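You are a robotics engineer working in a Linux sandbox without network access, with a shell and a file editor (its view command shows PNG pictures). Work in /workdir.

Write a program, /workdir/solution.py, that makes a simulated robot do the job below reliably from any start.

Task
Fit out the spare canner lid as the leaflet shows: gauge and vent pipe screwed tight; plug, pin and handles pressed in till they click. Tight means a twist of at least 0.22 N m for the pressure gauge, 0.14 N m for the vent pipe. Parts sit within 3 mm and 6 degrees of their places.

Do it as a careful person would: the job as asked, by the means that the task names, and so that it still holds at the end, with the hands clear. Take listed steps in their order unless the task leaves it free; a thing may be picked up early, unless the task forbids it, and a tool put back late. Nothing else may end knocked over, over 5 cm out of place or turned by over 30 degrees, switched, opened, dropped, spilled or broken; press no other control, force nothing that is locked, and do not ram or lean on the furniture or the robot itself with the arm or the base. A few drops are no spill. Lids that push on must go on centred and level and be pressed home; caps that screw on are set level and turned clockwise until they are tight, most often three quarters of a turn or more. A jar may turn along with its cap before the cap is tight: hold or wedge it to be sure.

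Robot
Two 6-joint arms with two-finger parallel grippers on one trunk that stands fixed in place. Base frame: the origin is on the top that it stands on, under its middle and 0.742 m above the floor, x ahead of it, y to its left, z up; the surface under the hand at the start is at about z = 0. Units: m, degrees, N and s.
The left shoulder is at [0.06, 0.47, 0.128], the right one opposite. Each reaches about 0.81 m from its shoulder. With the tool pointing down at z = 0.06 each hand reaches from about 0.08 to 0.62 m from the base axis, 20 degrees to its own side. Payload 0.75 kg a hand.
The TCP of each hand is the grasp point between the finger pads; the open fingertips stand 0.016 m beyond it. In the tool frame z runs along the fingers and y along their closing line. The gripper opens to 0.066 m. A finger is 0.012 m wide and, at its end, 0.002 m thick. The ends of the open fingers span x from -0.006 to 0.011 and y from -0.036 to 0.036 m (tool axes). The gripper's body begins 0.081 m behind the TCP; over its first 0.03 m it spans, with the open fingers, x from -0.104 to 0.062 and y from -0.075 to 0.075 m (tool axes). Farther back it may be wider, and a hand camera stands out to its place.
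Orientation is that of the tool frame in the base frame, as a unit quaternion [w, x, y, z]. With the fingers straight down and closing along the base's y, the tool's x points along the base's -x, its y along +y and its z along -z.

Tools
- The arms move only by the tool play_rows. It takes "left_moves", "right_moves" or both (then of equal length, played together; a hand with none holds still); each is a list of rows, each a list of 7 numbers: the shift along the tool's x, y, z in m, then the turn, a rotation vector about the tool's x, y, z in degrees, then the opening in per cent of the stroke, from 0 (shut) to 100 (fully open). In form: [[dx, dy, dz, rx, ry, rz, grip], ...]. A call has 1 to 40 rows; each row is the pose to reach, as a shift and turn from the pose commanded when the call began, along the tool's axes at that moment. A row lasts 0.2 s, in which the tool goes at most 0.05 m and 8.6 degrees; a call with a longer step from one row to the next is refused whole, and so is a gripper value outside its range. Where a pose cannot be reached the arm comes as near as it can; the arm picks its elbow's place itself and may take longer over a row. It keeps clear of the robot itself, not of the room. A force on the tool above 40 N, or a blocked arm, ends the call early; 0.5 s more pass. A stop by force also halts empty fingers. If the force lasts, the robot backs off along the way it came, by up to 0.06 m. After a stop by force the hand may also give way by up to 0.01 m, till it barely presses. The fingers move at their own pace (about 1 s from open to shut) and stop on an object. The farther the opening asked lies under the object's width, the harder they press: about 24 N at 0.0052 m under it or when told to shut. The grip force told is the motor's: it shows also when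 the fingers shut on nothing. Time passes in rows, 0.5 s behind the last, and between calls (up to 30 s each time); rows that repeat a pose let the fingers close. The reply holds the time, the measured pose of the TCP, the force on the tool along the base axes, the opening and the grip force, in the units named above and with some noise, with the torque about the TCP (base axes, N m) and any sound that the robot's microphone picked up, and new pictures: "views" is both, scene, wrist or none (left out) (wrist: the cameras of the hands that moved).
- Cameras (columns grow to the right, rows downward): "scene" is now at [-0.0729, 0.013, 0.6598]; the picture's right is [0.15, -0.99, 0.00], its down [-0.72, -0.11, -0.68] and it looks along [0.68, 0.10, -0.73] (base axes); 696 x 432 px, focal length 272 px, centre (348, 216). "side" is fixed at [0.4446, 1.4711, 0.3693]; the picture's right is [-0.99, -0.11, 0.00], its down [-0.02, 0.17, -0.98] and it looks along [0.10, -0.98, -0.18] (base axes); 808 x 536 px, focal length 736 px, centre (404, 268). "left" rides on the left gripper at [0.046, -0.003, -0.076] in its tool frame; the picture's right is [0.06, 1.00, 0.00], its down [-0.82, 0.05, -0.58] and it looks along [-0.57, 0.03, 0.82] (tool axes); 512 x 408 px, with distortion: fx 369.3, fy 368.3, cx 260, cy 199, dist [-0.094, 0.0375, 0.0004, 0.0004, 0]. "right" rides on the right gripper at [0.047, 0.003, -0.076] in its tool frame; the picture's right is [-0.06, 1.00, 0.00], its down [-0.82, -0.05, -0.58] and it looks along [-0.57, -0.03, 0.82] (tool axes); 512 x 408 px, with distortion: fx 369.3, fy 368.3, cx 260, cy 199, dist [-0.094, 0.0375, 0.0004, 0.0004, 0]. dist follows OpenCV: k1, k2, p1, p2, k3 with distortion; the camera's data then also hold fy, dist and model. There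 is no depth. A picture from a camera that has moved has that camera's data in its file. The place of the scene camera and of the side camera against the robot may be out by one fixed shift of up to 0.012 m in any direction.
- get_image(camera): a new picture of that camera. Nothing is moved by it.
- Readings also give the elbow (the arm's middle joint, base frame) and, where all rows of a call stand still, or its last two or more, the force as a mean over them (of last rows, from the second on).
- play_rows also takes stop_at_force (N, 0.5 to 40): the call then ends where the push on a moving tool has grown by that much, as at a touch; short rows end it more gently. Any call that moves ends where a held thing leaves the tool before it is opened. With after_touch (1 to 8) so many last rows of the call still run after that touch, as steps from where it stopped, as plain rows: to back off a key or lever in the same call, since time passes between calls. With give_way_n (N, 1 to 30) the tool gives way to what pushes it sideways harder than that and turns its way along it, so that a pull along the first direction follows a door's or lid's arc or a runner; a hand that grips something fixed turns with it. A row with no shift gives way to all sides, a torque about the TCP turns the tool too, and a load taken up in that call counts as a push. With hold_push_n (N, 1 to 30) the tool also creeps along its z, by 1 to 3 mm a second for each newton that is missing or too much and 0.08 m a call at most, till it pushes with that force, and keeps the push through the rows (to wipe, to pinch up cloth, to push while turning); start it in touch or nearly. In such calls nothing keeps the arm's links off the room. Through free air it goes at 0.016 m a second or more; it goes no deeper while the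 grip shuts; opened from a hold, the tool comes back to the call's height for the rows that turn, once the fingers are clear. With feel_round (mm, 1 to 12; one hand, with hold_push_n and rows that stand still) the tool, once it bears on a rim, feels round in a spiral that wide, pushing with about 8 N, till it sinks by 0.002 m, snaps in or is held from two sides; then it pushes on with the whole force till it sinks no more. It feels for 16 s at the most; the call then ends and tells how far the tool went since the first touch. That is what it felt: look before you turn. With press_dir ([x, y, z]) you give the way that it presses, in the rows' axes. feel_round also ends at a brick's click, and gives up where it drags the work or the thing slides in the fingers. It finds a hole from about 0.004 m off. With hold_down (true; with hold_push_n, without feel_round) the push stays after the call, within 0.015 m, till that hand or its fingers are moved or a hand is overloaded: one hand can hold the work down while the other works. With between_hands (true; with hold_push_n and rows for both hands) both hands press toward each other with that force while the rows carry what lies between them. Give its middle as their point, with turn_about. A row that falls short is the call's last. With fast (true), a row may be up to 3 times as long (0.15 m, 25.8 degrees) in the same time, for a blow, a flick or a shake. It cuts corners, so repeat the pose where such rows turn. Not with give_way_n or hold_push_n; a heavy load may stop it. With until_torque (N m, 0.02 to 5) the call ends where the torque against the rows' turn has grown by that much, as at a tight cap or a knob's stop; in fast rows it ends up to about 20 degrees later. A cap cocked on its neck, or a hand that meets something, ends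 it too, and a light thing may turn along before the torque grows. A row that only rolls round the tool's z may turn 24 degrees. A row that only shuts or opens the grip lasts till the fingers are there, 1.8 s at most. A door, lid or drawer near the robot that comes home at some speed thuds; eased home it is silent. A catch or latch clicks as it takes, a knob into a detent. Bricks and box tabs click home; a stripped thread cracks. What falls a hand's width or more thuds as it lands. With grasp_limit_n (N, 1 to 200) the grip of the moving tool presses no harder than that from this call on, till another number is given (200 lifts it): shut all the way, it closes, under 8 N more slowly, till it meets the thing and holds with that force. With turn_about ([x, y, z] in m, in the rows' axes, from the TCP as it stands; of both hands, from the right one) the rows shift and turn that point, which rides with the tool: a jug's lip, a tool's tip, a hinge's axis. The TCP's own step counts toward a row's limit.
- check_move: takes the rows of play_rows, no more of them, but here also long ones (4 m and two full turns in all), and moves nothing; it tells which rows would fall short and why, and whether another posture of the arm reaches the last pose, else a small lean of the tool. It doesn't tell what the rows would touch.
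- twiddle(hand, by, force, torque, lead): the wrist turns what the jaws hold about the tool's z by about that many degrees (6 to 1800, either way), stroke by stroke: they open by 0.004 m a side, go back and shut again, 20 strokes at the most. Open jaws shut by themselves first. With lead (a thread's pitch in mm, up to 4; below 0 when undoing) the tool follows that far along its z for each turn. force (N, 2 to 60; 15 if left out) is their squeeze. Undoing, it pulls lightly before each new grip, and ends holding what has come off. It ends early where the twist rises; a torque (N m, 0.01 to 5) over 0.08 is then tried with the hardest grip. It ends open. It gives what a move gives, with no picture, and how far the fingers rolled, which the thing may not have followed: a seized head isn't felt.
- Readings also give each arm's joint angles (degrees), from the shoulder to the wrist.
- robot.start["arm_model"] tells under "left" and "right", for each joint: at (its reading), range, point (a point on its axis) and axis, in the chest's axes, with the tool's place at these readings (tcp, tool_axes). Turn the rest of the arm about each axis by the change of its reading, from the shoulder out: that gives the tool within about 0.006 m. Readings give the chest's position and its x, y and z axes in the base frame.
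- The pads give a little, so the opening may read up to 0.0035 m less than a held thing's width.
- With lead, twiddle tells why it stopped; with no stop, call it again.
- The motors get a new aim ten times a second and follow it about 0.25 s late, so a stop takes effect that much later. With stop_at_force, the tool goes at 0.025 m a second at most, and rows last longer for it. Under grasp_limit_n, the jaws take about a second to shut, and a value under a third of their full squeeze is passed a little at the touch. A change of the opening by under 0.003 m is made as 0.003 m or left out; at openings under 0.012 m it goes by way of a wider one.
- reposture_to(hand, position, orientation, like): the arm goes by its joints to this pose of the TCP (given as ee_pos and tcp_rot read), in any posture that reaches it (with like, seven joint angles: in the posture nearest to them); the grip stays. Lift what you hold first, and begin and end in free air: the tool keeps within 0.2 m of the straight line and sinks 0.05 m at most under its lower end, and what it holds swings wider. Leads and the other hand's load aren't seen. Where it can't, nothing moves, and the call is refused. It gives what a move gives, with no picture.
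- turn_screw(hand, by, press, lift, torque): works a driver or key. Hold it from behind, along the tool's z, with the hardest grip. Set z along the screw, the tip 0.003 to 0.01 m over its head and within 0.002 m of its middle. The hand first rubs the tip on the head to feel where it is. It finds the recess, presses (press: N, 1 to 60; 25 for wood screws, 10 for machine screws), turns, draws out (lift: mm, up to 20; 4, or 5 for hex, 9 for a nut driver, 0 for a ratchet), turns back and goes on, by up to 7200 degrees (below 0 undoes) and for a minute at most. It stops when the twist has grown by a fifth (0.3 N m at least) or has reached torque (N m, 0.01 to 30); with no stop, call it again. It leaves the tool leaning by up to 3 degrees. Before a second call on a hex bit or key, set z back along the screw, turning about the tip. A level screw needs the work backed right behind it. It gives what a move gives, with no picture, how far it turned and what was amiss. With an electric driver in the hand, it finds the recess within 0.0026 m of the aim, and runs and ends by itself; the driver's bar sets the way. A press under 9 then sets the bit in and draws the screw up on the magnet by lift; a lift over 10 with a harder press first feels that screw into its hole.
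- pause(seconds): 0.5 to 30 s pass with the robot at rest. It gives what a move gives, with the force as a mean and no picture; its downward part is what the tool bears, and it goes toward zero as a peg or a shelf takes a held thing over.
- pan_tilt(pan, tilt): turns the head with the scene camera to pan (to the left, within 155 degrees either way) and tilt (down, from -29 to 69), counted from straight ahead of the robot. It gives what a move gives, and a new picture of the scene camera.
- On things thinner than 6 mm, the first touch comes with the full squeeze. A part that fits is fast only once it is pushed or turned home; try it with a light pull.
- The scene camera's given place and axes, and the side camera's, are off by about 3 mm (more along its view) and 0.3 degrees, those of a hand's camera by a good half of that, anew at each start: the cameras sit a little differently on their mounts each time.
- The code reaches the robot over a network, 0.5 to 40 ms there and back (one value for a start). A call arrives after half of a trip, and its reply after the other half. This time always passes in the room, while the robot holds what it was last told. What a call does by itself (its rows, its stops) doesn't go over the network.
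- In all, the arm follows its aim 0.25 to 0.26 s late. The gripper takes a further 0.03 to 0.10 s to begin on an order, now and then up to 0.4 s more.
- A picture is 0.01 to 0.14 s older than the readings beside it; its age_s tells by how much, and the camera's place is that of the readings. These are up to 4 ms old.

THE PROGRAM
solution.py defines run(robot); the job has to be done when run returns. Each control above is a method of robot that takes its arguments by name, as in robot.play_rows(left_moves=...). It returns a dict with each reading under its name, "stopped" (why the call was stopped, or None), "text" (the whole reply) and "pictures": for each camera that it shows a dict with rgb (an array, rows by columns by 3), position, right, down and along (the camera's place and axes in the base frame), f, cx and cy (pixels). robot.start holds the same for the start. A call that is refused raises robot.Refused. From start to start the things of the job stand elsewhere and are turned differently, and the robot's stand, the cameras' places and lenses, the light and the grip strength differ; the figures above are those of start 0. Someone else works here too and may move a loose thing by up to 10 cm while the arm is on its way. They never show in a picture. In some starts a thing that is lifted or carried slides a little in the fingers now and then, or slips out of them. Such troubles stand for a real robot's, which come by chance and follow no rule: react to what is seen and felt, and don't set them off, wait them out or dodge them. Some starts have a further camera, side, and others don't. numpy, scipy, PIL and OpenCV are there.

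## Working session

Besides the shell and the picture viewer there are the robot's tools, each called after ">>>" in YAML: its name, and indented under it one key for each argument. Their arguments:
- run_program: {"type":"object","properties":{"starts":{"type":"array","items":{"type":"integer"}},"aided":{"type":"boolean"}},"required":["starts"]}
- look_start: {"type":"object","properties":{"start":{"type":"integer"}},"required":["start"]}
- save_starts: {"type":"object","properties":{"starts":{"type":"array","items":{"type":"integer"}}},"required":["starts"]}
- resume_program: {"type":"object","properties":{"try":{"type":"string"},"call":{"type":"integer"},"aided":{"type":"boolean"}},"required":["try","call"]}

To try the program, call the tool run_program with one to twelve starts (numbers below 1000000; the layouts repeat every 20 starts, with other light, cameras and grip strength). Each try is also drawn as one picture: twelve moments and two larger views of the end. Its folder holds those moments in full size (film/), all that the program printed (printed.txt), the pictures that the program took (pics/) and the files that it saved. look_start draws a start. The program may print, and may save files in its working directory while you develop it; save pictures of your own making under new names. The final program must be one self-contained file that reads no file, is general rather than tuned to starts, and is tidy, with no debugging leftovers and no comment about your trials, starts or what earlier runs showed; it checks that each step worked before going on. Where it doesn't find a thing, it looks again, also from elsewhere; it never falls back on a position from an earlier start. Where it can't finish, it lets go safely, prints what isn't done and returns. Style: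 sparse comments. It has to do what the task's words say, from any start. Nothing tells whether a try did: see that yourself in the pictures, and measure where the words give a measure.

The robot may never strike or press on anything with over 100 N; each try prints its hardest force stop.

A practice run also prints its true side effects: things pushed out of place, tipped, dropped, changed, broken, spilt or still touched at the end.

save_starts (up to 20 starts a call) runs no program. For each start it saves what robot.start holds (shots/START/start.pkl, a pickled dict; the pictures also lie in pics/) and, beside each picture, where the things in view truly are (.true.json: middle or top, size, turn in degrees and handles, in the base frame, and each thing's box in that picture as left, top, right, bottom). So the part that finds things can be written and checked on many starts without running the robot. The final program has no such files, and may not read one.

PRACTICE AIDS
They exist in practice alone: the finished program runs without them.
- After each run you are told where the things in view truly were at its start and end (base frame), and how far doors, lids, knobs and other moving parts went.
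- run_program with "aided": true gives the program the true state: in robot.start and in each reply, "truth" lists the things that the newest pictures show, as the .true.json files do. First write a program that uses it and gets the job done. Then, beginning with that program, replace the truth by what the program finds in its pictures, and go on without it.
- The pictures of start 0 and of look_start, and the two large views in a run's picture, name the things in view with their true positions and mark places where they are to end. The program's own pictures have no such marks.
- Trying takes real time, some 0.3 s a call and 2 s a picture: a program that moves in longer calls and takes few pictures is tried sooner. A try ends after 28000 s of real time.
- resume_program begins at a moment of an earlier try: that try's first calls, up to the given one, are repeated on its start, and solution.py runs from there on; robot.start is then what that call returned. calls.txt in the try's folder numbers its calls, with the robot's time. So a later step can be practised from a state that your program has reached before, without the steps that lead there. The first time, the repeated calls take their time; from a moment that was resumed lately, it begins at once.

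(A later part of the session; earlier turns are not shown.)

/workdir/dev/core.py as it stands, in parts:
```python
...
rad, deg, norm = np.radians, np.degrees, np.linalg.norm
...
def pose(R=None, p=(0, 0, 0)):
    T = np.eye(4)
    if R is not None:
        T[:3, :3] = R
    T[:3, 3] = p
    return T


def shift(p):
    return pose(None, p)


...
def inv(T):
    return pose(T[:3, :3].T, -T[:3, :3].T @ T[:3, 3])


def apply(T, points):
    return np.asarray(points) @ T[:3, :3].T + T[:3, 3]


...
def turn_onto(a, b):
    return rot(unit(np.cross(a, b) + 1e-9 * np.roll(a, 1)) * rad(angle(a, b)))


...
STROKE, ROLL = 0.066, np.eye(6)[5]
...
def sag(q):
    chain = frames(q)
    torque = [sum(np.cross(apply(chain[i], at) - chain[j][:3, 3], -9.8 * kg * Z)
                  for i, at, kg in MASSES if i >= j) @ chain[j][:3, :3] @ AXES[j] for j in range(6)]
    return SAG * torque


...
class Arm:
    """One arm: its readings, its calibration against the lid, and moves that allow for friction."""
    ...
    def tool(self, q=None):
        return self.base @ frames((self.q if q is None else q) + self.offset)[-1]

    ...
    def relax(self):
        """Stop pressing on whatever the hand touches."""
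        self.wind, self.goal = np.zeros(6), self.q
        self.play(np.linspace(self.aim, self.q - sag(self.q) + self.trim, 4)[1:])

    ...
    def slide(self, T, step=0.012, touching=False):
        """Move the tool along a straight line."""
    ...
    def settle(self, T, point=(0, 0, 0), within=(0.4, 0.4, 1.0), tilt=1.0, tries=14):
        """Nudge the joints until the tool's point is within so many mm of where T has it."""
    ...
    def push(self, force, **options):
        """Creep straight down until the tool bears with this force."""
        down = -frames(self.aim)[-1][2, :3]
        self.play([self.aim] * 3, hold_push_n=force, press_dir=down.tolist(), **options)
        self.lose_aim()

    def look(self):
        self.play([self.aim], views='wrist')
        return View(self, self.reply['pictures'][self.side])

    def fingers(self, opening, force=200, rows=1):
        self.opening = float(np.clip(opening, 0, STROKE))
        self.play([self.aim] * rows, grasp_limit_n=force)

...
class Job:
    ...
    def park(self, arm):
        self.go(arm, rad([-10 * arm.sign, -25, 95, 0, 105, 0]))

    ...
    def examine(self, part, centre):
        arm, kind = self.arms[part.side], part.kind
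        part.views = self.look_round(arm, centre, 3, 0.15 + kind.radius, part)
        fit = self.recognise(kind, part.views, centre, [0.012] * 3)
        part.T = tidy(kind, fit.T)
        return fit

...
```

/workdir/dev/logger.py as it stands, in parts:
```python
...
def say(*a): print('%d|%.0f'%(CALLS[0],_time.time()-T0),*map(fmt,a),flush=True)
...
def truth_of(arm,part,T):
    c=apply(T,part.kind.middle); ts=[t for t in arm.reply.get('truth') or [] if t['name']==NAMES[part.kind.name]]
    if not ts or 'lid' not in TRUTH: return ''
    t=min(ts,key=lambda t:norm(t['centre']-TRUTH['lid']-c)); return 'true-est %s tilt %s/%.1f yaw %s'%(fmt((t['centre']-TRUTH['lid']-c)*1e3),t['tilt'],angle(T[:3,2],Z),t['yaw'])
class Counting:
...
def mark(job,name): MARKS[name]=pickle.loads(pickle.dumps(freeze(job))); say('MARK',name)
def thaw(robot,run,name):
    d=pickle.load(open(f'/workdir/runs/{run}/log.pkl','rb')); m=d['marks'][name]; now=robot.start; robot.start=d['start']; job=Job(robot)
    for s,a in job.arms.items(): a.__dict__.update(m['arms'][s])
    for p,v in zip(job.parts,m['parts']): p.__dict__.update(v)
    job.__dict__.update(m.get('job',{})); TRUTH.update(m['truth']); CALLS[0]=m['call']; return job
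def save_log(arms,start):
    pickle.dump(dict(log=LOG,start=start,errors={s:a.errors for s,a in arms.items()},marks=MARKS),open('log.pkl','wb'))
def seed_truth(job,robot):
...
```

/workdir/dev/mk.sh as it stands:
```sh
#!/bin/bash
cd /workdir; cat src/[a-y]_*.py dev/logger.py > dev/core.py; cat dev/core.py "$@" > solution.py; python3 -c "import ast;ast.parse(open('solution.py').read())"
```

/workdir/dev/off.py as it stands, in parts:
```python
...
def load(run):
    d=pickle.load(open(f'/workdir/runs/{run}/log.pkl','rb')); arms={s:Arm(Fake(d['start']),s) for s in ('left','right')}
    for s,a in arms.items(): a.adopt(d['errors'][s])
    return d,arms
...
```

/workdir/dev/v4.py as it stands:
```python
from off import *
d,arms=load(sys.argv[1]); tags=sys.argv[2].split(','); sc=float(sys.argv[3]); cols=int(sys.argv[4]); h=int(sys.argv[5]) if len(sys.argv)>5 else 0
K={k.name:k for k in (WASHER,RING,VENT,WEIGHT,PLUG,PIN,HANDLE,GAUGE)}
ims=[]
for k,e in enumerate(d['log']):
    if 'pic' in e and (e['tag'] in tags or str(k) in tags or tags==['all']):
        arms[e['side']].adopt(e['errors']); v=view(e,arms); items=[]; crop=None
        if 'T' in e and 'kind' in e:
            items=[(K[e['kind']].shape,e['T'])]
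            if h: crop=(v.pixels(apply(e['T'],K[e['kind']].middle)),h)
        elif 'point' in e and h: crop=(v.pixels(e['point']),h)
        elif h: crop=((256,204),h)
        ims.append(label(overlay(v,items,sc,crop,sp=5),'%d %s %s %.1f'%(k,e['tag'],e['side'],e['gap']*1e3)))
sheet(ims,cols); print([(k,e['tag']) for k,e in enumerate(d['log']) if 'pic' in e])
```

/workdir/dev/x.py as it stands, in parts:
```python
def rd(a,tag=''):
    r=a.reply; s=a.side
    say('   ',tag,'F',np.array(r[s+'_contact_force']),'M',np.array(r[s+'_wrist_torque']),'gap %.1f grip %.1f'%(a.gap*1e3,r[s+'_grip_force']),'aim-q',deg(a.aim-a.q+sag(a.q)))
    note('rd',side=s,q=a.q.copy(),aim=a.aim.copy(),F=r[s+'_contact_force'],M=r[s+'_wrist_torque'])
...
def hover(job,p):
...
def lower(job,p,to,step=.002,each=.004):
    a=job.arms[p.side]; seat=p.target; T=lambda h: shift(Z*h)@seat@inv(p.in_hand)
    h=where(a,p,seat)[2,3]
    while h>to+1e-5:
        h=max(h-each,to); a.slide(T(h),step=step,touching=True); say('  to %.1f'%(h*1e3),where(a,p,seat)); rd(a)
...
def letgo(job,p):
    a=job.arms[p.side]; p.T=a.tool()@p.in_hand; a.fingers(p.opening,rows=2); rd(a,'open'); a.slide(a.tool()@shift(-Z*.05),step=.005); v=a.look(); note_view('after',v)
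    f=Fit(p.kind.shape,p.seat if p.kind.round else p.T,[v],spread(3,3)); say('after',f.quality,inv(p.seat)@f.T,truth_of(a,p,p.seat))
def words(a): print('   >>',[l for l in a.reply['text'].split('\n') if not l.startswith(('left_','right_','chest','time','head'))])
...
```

>>> resume_program:
  try: "028_start4"
  call: 491
  aided: true

```text
start 4: the program ran to its end; ended at 1276 s after 124 calls; force stops 0; side effects: none; picture: runs/029_start4/film.png
truly, at the start (base frame, m): gauge washer middle [0.395, -0.315, 0.022], turned -90.0 degrees; regulator weight middle [0.432, 0.265, 0.037], turned -94.0 degrees; weight ring middle [0.32, 0.23, 0.024], turned -90.0 degrees; weight ring middle [0.32, 0.315, 0.024], turned -90.0 degrees; pressure gauge middle [0.484, -0.172, 0.019], turned -128.0 degrees; vent pipe middle [0.107, 0.123, 0.01], turned -37.0 degrees; safety plug middle [0.442, -0.314, 0.022], turned -146.0 degrees; lock pin middle [0.321, -0.286, 0.02], turned 61.0 degrees; lid handle middle [0.18, 0.281, 0.023], turned 71.0 degrees; lid handle middle [0.185, -0.336, 0.023], turned -40.0 degrees; spare canner lid middle [0.295, -0.005, 0.042], turned -90.0 degrees; canner board middle [0.305, -0.005, 0.016], turned -90.0 degrees; canner leaflet middle [0.575, 0.215, 0.133], turned -90.0 degrees
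truly, at the end (base frame, m): regulator weight middle [0.432, 0.265, 0.037], turned -94.0 degrees; weight ring middle [0.32, 0.23, 0.024], turned -90.0 degrees; weight ring middle [0.32, 0.315, 0.024], turned -90.0 degrees; pressure gauge middle [0.294, -0.005, 0.099], turned -126.0 degrees; vent pipe middle [0.295, 0.067, 0.075], turned 145.0 degrees; safety plug middle [0.294, -0.077, 0.064], turned -112.0 degrees; lock pin middle [0.222, -0.005, 0.067], turned 167.0 degrees; lid handle middle [0.295, 0.155, 0.04], turned 90.0 degrees; lid handle middle [0.293, -0.165, 0.039], turned -90.0 degrees; spare canner lid middle [0.294, -0.005, 0.042], turned -90.0 degrees; canner board middle [0.305, -0.005, 0.016], turned -90.0 degrees; canner leaflet middle [0.575, 0.215, 0.133], turned -90.0 degrees; press leaflet middle [0.504, 0.325, -0.184], turned -90.0 degrees; separator board middle [0.165, 0.135, -0.311], turned -90.0 degrees
.19 0.45 -0.83 -0.21)
576|212 after 0.89 [-2.6 1.9 1.3 5.9 1.1 -0.1] true-est (-2.00 0.40 -0.20) tilt 0/0.0 yaw -90.0
576|212 MARK done9
583|229 0.71 true-est (0.17 -0.68 0.59) tilt 0/2.6 yaw 71.0
583|229 handle plan 0.30 (0, 0, 6, 180)
586|237 pre 0.86 0.68 [-2.0 -1.7 -2.6 -6.3 0.9 -0.0] [-1.1 -0.4 -1.6 -1.6 0.6 -0.1]
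597|257 grip False [0.5 -0.5 -0.8 -0.2 0.2 0.2] [-0.2 -5.9 -0.6 0.7 -0.2 0.1] 29.30 30.00 32.40
599|261 held 0.64 241 [1.4 0.5 -1.0 2.1 -3.1 -0.0] 29.30 true-est (-0.35 0.08 2.31) tilt 1/4.7 yaw 71.0
601|267 held 0.73 247 [0.4 0.3 -0.5 5.5 0.1 0.0] 29.30 true-est (0.60 0.68 1.95) tilt 4/5.4 yaw 90.0
601|267 lid 0.00 0 (0.00 0.00 0.00)
604|271 settled True [0.1 -0.1 14.1 -0.2 -0.2 -0.1]
604|271      F (-3.10 4.10 -0.50) M (0.04 0.04 -0.04) gap 29.3 grip 32.0 aim-q (-0.60 0.36 -0.66 -0.54 0.06 -0.10)
604|271 MARK hover8
605|272   to 11.1 [-0.4 1.1 12.1 0.2 0.1 0.0]
605|272      F (1.30 -0.10 1.10) M (-0.02 -0.04 -0.06) gap 29.3 grip 31.6 aim-q (-0.56 0.43 0.10 -0.41 0.10 -0.11)
606|273   to 8.1 [-0.6 1.4 8.8 0.1 0.0 -0.1]
606|273      F (0.80 -0.70 1.30) M (0.03 0.03 -0.05) gap 29.3 grip 32.0 aim-q (-0.56 0.23 0.34 -0.36 -0.10 -0.23)
607|275   to 5.1 [-0.6 1.6 5.5 0.1 0.0 -0.1]
607|275      F (0.80 0.30 2.00) M (0.05 0.02 -0.05) gap 29.3 grip 31.8 aim-q (-0.54 0.18 0.36 -0.33 -0.07 -0.21)
608|277   to 2.1 [-0.6 1.5 2.7 -0.0 0.0 -0.2]
608|277      F (1.50 0.00 2.00) M (0.04 0.01 -0.07) gap 29.3 grip 32.6 aim-q (-0.51 0.16 0.43 -0.38 -0.21 -0.26)
609|279   to 0.0 [-0.5 1.2 1.2 0.1 0.1 -0.2]
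609|279      F (1.50 -1.00 5.90) M (-0.08 -0.09 -0.07) gap 29.3 grip 32.0 aim-q (-0.49 0.37 0.24 -0.38 -0.07 -0.23)
609|279 MARK down8
   >> ["left joints allow a turn about the tool's z of: [230.0, -120.0]"]
610|281      F (-1.40 2.70 16.40) M (-0.03 -0.08 0.03) gap 29.3 grip 31.6 aim-q (-0.43 -0.21 -0.44 -0.39 0.15 0.16)
610|281 [-0.6 1.1 -0.1 0.2 0.3 0.1]
   >> ["left joints allow a turn about the tool's z of: [230.0, -120.0]"]
611|284      F (-4.90 7.70 33.80) M (0.02 0.48 -0.11) gap 29.3 grip 32.0 aim-q (-0.43 -0.21 -0.44 -0.39 0.15 0.16)
611|284 [-0.8 1.1 -1.2 0.8 0.6 0.2]
612|286      F (-1.00 1.10 -1.60) M (-0.20 -0.11 0.00) gap 29.3 grip 32.2 aim-q (-0.43 -0.21 -0.44 -0.39 0.15 0.16)
612|286 [-0.5 1.3 -0.1 0.4 0.3 0.3]
613|288     open F (-1.50 2.50 1.00) M (-0.04 -0.09 -0.02) gap 44.2 grip 0.0 aim-q (-0.41 -0.18 -0.45 -0.52 -0.63 0.21)
615|290 after 0.65 [1.5 0.1 -1.7 4.8 3.1 -178.7] true-est (0.00 -0.40 0.80) tilt 0/0.0 yaw 90.0
615|290 MARK done8
```

```bash
cd /workdir && grep -v "^[0-9|]* *F (" runs/029_start4/printed.txt | head -75 | cut -c1-220; grep -n "F (" runs/029_start4/printed.txt | sed -n 1,24p | cut -c1-120; cd dev; python3 v4.py 029_start4 pre,held,after 1.0 4 200
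```

```text
492|61 [0.0 0.1 -0.0 0.4 0.0 0.0]
493|62     open F (-1.40 -0.50 -0.50) M (-0.01 0.04 0.02) gap 36.3 grip 0.1 aim-q (0.24 -0.25 -0.09 0.33 -0.50 -0.18)
495|65 after 0.86 [-0.2 0.1 -0.5 0.2 0.4 0.0] true-est (0.00 0.00 0.10) tilt 0/0.0 yaw -112.0
495|65 MARK plug done
501|76 0.89 true-est (-0.26 0.22 -0.29) tilt 90/90.3 yaw -14.0
501|78 pin plan 3.35 (0, -40, 4, 0)
505|91 pre 0.81 0.88 [-0.5 -0.3 -0.1 -0.4 1.6 0.0] [-0.1 -0.1 -0.1 -0.2 0.9 -0.0]
511|96 grip True [-0.1 -0.0 -0.4 -0.3 0.3 -0.2] [-0.2 0.4 -0.5 -0.4 0.3 0.3] 13.40 15.00 32.70
513|100 held 0.84 30 [0.5 -0.1 -0.5 -0.2 -1.2 -0.2] 13.40 true-est (0.39 -0.59 -1.47) tilt 90/90.6 yaw -15.0
516|114 held 0.83 30 [-0.0 -0.0 -0.0 -0.4 0.2 -0.4] 13.40 true-est (-0.27 -0.00 -0.29) tilt 1/0.9 yaw 167.0
516|114 lid 0.57 305 (-0.02 0.48 -0.21)
519|117 settled True [-0.2 0.0 10.0 0.4 -0.3 0.0]
519|117 MARK hover7
520|119   to 7.0 [-0.3 0.6 7.3 0.1 -0.1 -0.2]
521|120   to 4.0 [0.0 0.6 5.0 0.0 -0.1 -0.2]
522|122   to 1.0 [0.2 0.1 1.4 -0.0 0.0 -0.2]
523|124   to 0.0 [0.2 0.1 1.2 -0.0 0.0 -0.2]
523|124 MARK down7
525|128     open F (0.10 1.40 0.90) M (0.00 -0.01 0.07) gap 29.5 grip 0.0 aim-q (0.54 -0.41 0.48 0.10 -0.19 0.52)
527|131 after 0.91 [-0.1 0.1 1.0 -0.3 0.5 -0.0] true-est (0.00 0.00 1.10) tilt 0/0.0 yaw 167.0
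527|131 0.12
   >> ["right joints allow a turn about the tool's z of: [160.0, -180.0]"]
538|144 [1.2 0.3 -1.1 0.2 -1.1 -0.0]
539|146   SOUND heard snap
   >> ["right joints allow a turn about the tool's z of: [160.0, -180.0]", 'heard: snap']
539|146 [1.9 0.1 -2.8 0.5 -2.3 0.1]
540|148 [1.9 0.0 -2.9 0.3 -1.6 0.1]
541|149     open F (-0.10 0.30 1.40) M (-0.10 -0.02 -0.04) gap 29.5 grip 0.0 aim-q (0.27 -0.49 0.16 0.32 -0.07 -0.06)
543|152 after 0.90 [-0.2 0.2 0.1 -0.5 0.2 0.0] true-est (0.00 0.00 0.10) tilt 0/0.0 yaw 168.0
543|152 MARK done7
549|166 0.84 true-est (1.56 -0.30 0.94) tilt 0/0.4 yaw -40.0
549|166 handle plan 0.23 (0, 0, 6, 0)
552|174 pre 0.90 0.73 [-0.4 0.5 0.1 4.5 -0.3 -0.1] [-0.4 -0.3 0.3 0.2 0.0 -0.0]
559|181 grip True [0.5 0.1 0.1 -0.0 0.1 -0.0] [0.8 0.1 0.6 0.0 0.3 -0.3] 29.00 30.00 31.50
561|185 held 0.95 177 [-2.3 0.1 -0.9 0.4 -0.5 0.3] 29.00 true-est (-0.44 -0.73 0.25) tilt 0/0.7 yaw -40.0
563|191 held 0.95 178 [-0.5 -0.1 -0.4 -0.0 1.0 -0.1] 29.00 true-est (-1.58 0.47 0.18) tilt 1/1.5 yaw -90.0
563|191 lid 0.30 10 (-0.04 -0.00 -0.00)
565|194 settled True [-0.1 0.2 14.9 -0.1 -0.1 -0.2]
565|194 MARK hover9
566|195   to 11.9 [0.4 0.8 12.3 -0.0 -0.2 0.3]
567|196   to 8.9 [0.3 0.4 8.2 0.1 -0.2 0.2]
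568|197   to 5.9 [0.2 0.7 5.9 0.1 -0.1 0.1]
569|199   to 2.9 [0.5 0.8 2.9 0.1 -0.1 0.2]
570|201   to 0.0 [0.9 0.7 1.0 0.0 -0.3 0.2]
570|201 MARK down9
   >> ["right joints allow a turn about the tool's z of: [120.0, -220.0]"]
571|204 [1.4 0.8 0.6 0.3 -0.5 0.2]
572|206   SOUND heard snap
   >> ["right joints allow a turn about the tool's z of: [120.0, -220.0]", 'heard: snap']
572|206 [1.1 0.8 -0.4 0.5 -0.3 0.1]
573|208 [-0.6 0.5 -0.2 0.2 0.3 0.1]
574|209     open F (-0.20 -1.10 -0.90) M (0.09 0.02 -0.06) gap 44.0 grip 0.1 aim-q (0.29 -0.14 -0.19 0.45 -0.83 -0.21)
576|212 after 0.89 [-2.6 1.9 1.3 5.9 1.1 -0.1] true-est (-2.00 0.40 -0.20) tilt 0/0.0 yaw -90.0
576|212 MARK done9
583|229 0.71 true-est (0.17 -0.68 0.59) tilt 0/2.6 yaw 71.0
583|229 handle plan 0.30 (0, 0, 6, 180)
586|237 pre 0.86 0.68 [-2.0 -1.7 -2.6 -6.3 0.9 -0.0] [-1.1 -0.4 -1.6 -1.6 0.6 -0.1]
597|257 grip False [0.5 -0.5 -0.8 -0.2 0.2 0.2] [-0.2 -5.9 -0.6 0.7 -0.2 0.1] 29.30 30.00 32.40
599|261 held 0.64 241 [1.4 0.5 -1.0 2.1 -3.1 -0.0] 29.30 true-est (-0.35 0.08 2.31) tilt 1/4.7 yaw 71.0
601|267 held 0.73 247 [0.4 0.3 -0.5 5.5 0.1 0.0] 29.30 true-est (0.60 0.68 1.95) tilt 4/5.4 yaw 90.0
601|267 lid 0.00 0 (0.00 0.00 0.00)
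604|271 settled True [0.1 -0.1 14.1 -0.2 -0.2 -0.1]
604|271 MARK hover8
605|272   to 11.1 [-0.4 1.1 12.1 0.2 0.1 0.0]
606|273   to 8.1 [-0.6 1.4 8.8 0.1 0.0 -0.1]
607|275   to 5.1 [-0.6 1.6 5.5 0.1 0.0 -0.1]
608|277   to 2.1 [-0.6 1.5 2.7 -0.0 0.0 -0.2]
609|279   to 0.0 [-0.5 1.2 1.2 0.1 0.1 -0.2]
609|279 MARK down8
   >> ["left joints allow a turn about the tool's z of: [230.0, -120.0]"]
610|281 [-0.6 1.1 -0.1 0.2 0.3 0.1]
   >> ["left joints allow a turn about the tool's z of: [230.0, -120.0]"]
611|284 [-0.8 1.1 -1.2 0.8 0.6 0.2]
612|286 [-0.5 1.3 -0.1 0.4 0.3 0.3]
613|288     open F (-1.50 2.50 1.00) M (-0.04 -0.09 -0.02) gap 44.2 grip 0.0 aim-q (-0.41 -0.18 -0.45 -0.52 -0.63 0.21)
1:492|61      F (-2.20 -1.40 0.10) M (0.19 -0.10 -0.02) gap 20.2 grip 31.9 aim-q (0.27 0.12 -0.17 0.27 0.29 -0.14)
3:493|62     open F (-1.40 -0.50 -0.50) M (-0.01 0.04 0.02) gap 36.3 grip 0.1 aim-q (0.24 -0.25 -0.09 0.33 -0.50 -0.18)
14:519|117      F (0.40 0.10 0.90) M (0.13 0.03 0.03) gap 13.4 grip 32.1 aim-q (0.68 0.24 0.59 -0.11 0.06 0.23)
17:520|119      F (-0.40 1.30 2.40) M (-0.06 0.06 -0.04) gap 13.4 grip 31.7 aim-q (0.86 0.28 0.83 -0.33 -0.30 0.84)
19:521|120      F (0.00 1.90 2.70) M (-0.09 0.02 -0.02) gap 13.4 grip 32.1 aim-q (0.82 0.39 0.78 -0.21 -0.29 0.78)
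21:522|122      F (0.50 2.20 1.60) M (-0.07 0.00 0.05) gap 13.4 grip 31.6 aim-q (0.77 0.17 1.01 0.00 -0.38 0.71)
23:523|124      F (0.60 2.10 3.40) M (-0.08 0.05 -0.01) gap 13.4 grip 32.1 aim-q (0.77 0.22 1.07 0.04 -0.48 0.78)
25:525|128     open F (0.10 1.40 0.90) M (0.00 -0.01 0.07) gap 29.5 grip 0.0 aim-q (0.54 -0.41 0.48 0.10 -0.19 0.52)
29:538|144      F (-0.90 0.50 13.20) M (-0.37 0.10 -0.06) gap 13.4 grip 31.1 aim-q (0.29 -0.35 0.22 0.31 -0.27 -0.03)
33:539|146      F (-3.70 -7.90 25.10) M (-0.43 0.19 0.02) gap 13.4 grip 32.5 aim-q (0.29 -0.35 0.22 0.31 -0.27 -0.03)
35:540|148      F (-2.90 -5.50 3.20) M (0.22 -0.05 0.04) gap 13.4 grip 32.1 aim-q (0.29 -0.35 0.22 0.31 -0.27 -0.03)
37:541|149     open F (-0.10 0.30 1.40) M (-0.10 -0.02 -0.04) gap 29.5 grip 0.0 aim-q (0.27 -0.49 0.16 0.32 -0.07 -0.06)
48:565|194      F (-0.50 -1.00 0.10) M (0.01 -0.05 -0.04) gap 29.0 grip 32.4 aim-q (0.37 0.41 0.08 0.53 -0.23 -0.77)
51:566|195      F (0.20 1.70 0.70) M (-0.07 0.03 -0.04) gap 29.0 grip 32.1 aim-q (-0.13 0.38 0.36 0.78 -0.28 -0.80)
53:567|196      F (0.60 1.30 2.10) M (-0.07 0.02 0.01) gap 29.0 grip 32.3 aim-q (-0.08 0.40 0.09 0.72 0.07 -0.76)
55:568|197      F (0.50 1.10 1.10) M (-0.06 0.06 -0.04) gap 29.0 grip 32.4 aim-q (-0.07 0.39 0.26 0.62 -0.17 -0.83)
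57:569|199      F (0.40 0.50 1.70) M (-0.06 0.02 -0.04) gap 29.0 grip 32.0 aim-q (-0.06 0.36 0.31 0.64 -0.18 -0.73)
59:570|201      F (0.00 1.10 5.10) M (-0.06 0.09 -0.06) gap 29.0 grip 32.6 aim-q (-0.07 0.46 0.37 0.76 -0.27 -0.82)
62:571|204      F (-1.80 -3.10 17.70) M (-0.17 0.21 -0.12) gap 29.0 grip 31.7 aim-q (0.21 -0.15 -0.21 0.38 -0.14 -0.49)
66:572|206      F (-7.30 -7.60 36.70) M (-0.63 0.45 -0.06) gap 29.0 grip 31.5 aim-q (0.21 -0.15 -0.21 0.38 -0.14 -0.49)
68:573|208      F (-0.30 0.00 -6.90) M (0.27 -0.38 -0.15) gap 29.0 grip 32.0 aim-q (0.21 -0.15 -0.21 0.38 -0.14 -0.49)
70:574|209     open F (-0.20 -1.10 -0.90) M (0.09 0.02 -0.06) gap 44.0 grip 0.1 aim-q (0.29 -0.14 -0.19 0.45 -0.83 -0.21
81:604|271      F (-3.10 4.10 -0.50) M (0.04 0.04 -0.04) gap 29.3 grip 32.0 aim-q (-0.60 0.36 -0.66 -0.54 0.06 -0.10)
84:605|272      F (1.30 -0.10 1.10) M (-0.02 -0.04 -0.06) gap 29.3 grip 31.6 aim-q (-0.56 0.43 0.10 -0.41 0.10 -0.11)
[(2, 'after'), (3, 'round'), (4, 'round'), (5, 'round'), (6, 'pre'), (7, 'held'), (8, 'held'), (15, 'after'), (20, 'after'), (21, 'round'), (22, 'round'), (23, 'round'), (24, 'pre'), (25, 'held'), (26, 'held'), (37, 'after'), (38, 'round'), (39, 'round'), (40, 'round'), (41, 'pre'), (42, 'held'), (43, 'held'), (54, 'after')]
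```

View /workdir/view/a.png

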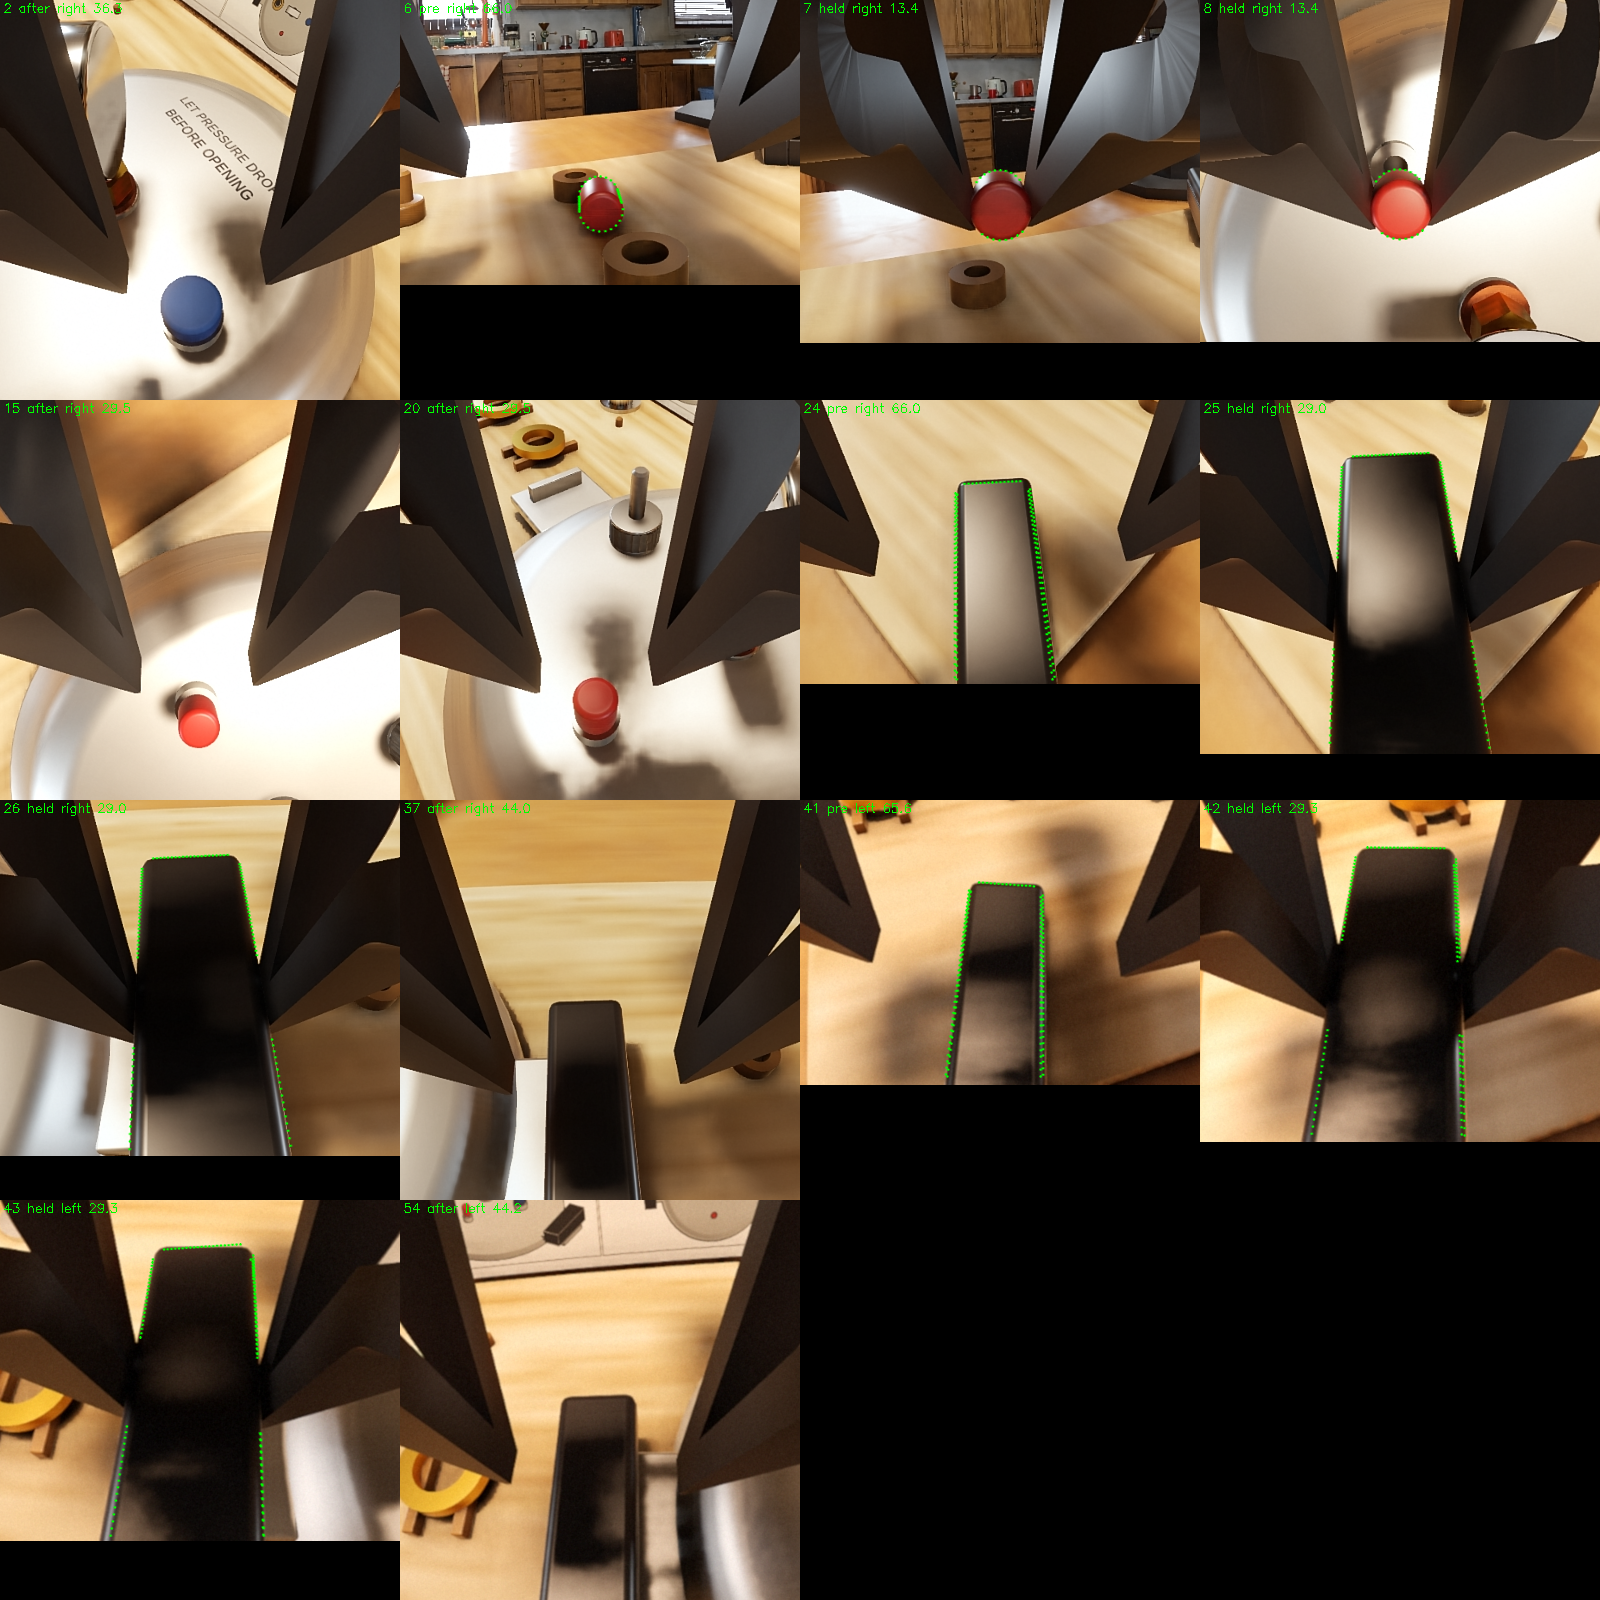

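```bash
cd /workdir && cat >> dev/logger.py <<'E'
TRACE=[]
_play=Arm.play
def _traced(self,aims,**o):
    a0=self.aim.copy()
    try: return _play(self,aims,**o)
    finally: TRACE.append(dict(call=CALLS[0],side=self.side,a0=a0,a1=np.array(aims[-1]),q=self.q.copy(),F=self.force.copy(),M=self.torque,gap=self.gap,t=self.reply['time_s'],o=list(o),wind=self.wind.copy(),tool=self.tool(),n=len(aims)))
Arm.play=_traced
E
sed -i "s/marks=MARKS),open/marks=MARKS,trace=TRACE),open/" dev/logger.py
cat > dev/tr.py <<'E'
from off import *
d=pickle.load(open(f'/workdir/runs/{sys.argv[1]}/log.pkl','rb')); last={}
for e in d['trace']:
    p=last.get(e['side'],e); last[e['side']]=e
    if int(sys.argv[2])<=e['call']<=int(sys.argv[3]):
        f=lambda v,k=2:' '.join('%6.*f'%(k,x) for x in v)
        print(e['call'],e['side'][0],'n%2d'%e['n'],'daim',f(deg(e['a1']-e['a0'])),'|dq',f(deg(e['q']-p['q'])),'|lead',f(deg(e['a1']-e['q']+sag(e['q']))),'|p',f(e['tool'][:3,3]*1e3,1),'F',f(e['F'],1),'%.1f'%(e['gap']*1e3),' '.join(e['o']))
E
cat > dev/t12.py <<'E'
def run(robot):
    robot=Counting(robot); job=thaw(robot,'029_start4','done9')
    try: run2(robot,job)
    finally: save_log(job.arms,robot.start)
def run2(robot,job):
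    L=job.arms['left']; R=job.arms['right']
    for k in (8,):
        p=job.parts[k]; a=job.arms[p.side]
        if k==8: job.park(R)
        f=job.examine(p,apply(p.T,p.kind.middle)); say(f.quality,truth_of(a,p,p.T))
        hover(job,p); mark(job,'hover%d'%k); lower(job,p,0,each=.003)
        a.relax(); letgo(job,p); mark(job,'released')
        a.fingers(0); at=pose(a.tool()[:3,:3]); at=pose(turn_onto(at[:3,2],-Z)@at[:3,:3],apply(p.seat,Z*.039))@shift(-X*.004); a.settle(shift(Z*.003)@at) if not a.slide(shift(Z*.003)@at) else 0
        for F in (5,10,15,20,25,30):
            a.push(F); words(a); rd(a); say(inv(at)@a.tool())
        a.push(1); a.slide(shift(Z*.04)@a.tool()); a.fingers(STROKE); a.look(); say(truth_of(a,p,p.seat))
E
dev/mk.sh dev/x.py dev/t12.py
```

```text
(no output)
```

>>> resume_program:
  try: "029_start4"
  call: 576
  aided: true

```text
start 4: the program ran to its end; ended at 1296 s after 59 calls; force stops 0; side effects: none; picture: runs/030_start4/film.png
truly, at the start (base frame, m): gauge washer middle [0.395, -0.315, 0.022], turned -90.0 degrees; regulator weight middle [0.432, 0.265, 0.037], turned -94.0 degrees; weight ring middle [0.32, 0.23, 0.024], turned -90.0 degrees; weight ring middle [0.32, 0.315, 0.024], turned -90.0 degrees; pressure gauge middle [0.484, -0.172, 0.019], turned -128.0 degrees; vent pipe middle [0.107, 0.123, 0.01], turned -37.0 degrees; safety plug middle [0.442, -0.314, 0.022], turned -146.0 degrees; lock pin middle [0.321, -0.286, 0.02], turned 61.0 degrees; lid handle middle [0.18, 0.281, 0.023], turned 71.0 degrees; lid handle middle [0.185, -0.336, 0.023], turned -40.0 degrees; spare canner lid middle [0.295, -0.005, 0.042], turned -90.0 degrees; canner board middle [0.305, -0.005,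 0.016], turned -90.0 degrees; canner leaflet middle [0.575, 0.215, 0.133], turned -90.0 degrees
truly, at the end (base frame, m): regulator weight middle [0.432, 0.265, 0.037], turned -94.0 degrees; weight ring middle [0.32, 0.23, 0.024], turned -90.0 degrees; weight ring middle [0.32, 0.315, 0.024], turned -90.0 degrees; pressure gauge middle [0.294, -0.005, 0.099], turned -126.0 degrees; vent pipe middle [0.295, 0.067, 0.075], turned 144.0 degrees; safety plug middle [0.294, -0.077, 0.064], turned -112.0 degrees; lock pin middle [0.222, -0.005, 0.067], turned 167.0 degrees; lid handle middle [0.296, 0.155, 0.039], turned 90.0 degrees; lid handle middle [0.293, -0.165, 0.039], turned -90.0 degrees; spare canner lid middle [0.294, -0.005, 0.042], turned -90.0 degrees; canner board middle [0.305, -0.005, 0.016], turned -90.0 degrees; canner leaflet middle [0.575, 0.215, 0.133], turned -90.0 degrees; press leaflet middle [0.504, 0.325, -0.184], turned -90.0 degrees; separator board middle [0.165, 0.135, -0.311], turned -90.0 degrees
 0.39)
604|216 MARK hover8
605|217   to 10.8 [0.4 0.5 11.0 0.2 -0.1 -0.2]
605|217      F (2.70 -3.60 3.60) M (-0.01 0.10 0.02) gap 29.0 grip 31.7 aim-q (-0.18 0.20 -0.02 0.04 0.17 -0.53)
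606|220   to 7.8 [0.1 1.1 9.7 0.2 0.2 -0.3]
606|220      F (1.60 -2.60 1.50) M (0.05 0.05 -0.07) gap 29.0 grip 31.8 aim-q (-0.02 0.54 0.09 -0.26 0.08 -0.36)
607|222   to 4.8 [0.0 1.0 6.3 0.1 0.2 -0.3]
607|222      F (1.30 -1.70 2.30) M (0.03 0.06 0.00) gap 29.0 grip 32.0 aim-q (-0.00 0.44 0.15 -0.33 0.02 -0.31)
608|225   to 1.8 [0.0 1.0 3.7 0.1 0.2 -0.4]
608|225      F (1.60 -0.40 1.40) M (0.03 0.04 -0.03) gap 29.0 grip 32.5 aim-q (0.00 0.48 0.17 -0.33 -0.04 -0.41)
609|227   to 0.0 [-0.2 1.0 2.2 0.1 0.3 -0.4]
609|227      F (2.20 -1.00 4.50) M (0.02 0.04 -0.04) gap 29.0 grip 32.1 aim-q (0.03 0.54 0.17 -0.43 -0.04 -0.34)
611|231     open F (1.60 0.00 -1.20) M (-0.06 -0.07 -0.06) gap 44.0 grip 0.1 aim-q (0.05 -0.23 -0.37 -0.25 0.03 0.06)
613|234 after 0.80 [-0.9 -0.0 3.4 -4.6 2.8 -179.1] true-est (0.00 -0.40 0.80) tilt 0/0.0 yaw 90.0
613|234 MARK released
   >> ["left joints allow a turn about the tool's z of: [220.0, -120.0]"]
626|246      F (1.10 -0.80 4.70) M (0.09 0.09 -0.05) gap 0.0 grip 25.1 aim-q (0.37 0.03 -0.43 -0.26 0.01 0.06)
626|246 [-2.5 -1.5 -1.5 0.9 -1.1 -0.1]
627|248   SOUND heard snap
   >> ["left joints allow a turn about the tool's z of: [220.0, -120.0]", 'heard: snap']
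627|248      F (-2.20 3.30 14.80) M (0.00 0.16 -0.06) gap 0.0 grip 25.8 aim-q (0.37 0.03 -0.43 -0.26 0.01 0.06)
627|248 [-2.2 -1.7 -0.6 1.1 -1.2 -0.1]
   >> ["left joints allow a turn about the tool's z of: [220.0, -120.0]"]
628|251      F (-1.90 1.20 16.60) M (0.18 0.28 -0.06) gap 0.0 grip 25.3 aim-q (0.37 0.03 -0.43 -0.26 0.01 0.06)
628|251 [-2.2 -1.7 -0.6 1.1 -1.4 -0.1]
   >> ["left joints allow a turn about the tool's z of: [220.0, -120.0]"]
629|253      F (-2.80 4.30 22.60) M (0.26 0.36 -0.10) gap 0.0 grip 24.6 aim-q (0.37 0.03 -0.43 -0.26 0.01 0.06)
629|253 [-2.2 -1.7 -0.6 1.4 -1.5 -0.1]
   >> ["left joints allow a turn about the tool's z of: [220.0, -120.0]"]
630|255      F (-4.40 6.40 28.00) M (0.25 0.48 -0.10) gap 0.0 grip 25.3 aim-q (0.37 0.03 -0.43 -0.26 0.01 0.06)
630|255 [-2.3 -1.7 -0.5 1.5 -1.5 -0.1]
   >> ["left joints allow a turn about the tool's z of: [220.0, -120.0]"]
631|258      F (-5.90 8.40 32.20) M (0.41 0.61 -0.15) gap 0.0 grip 25.2 aim-q (0.37 0.03 -0.43 -0.26 0.01 0.06)
631|258 [-2.4 -1.8 -0.5 1.5 -1.6 -0.1]
635|264 true-est (1.00 -0.40 -0.20) tilt 0/0.0 yaw 90.0
```

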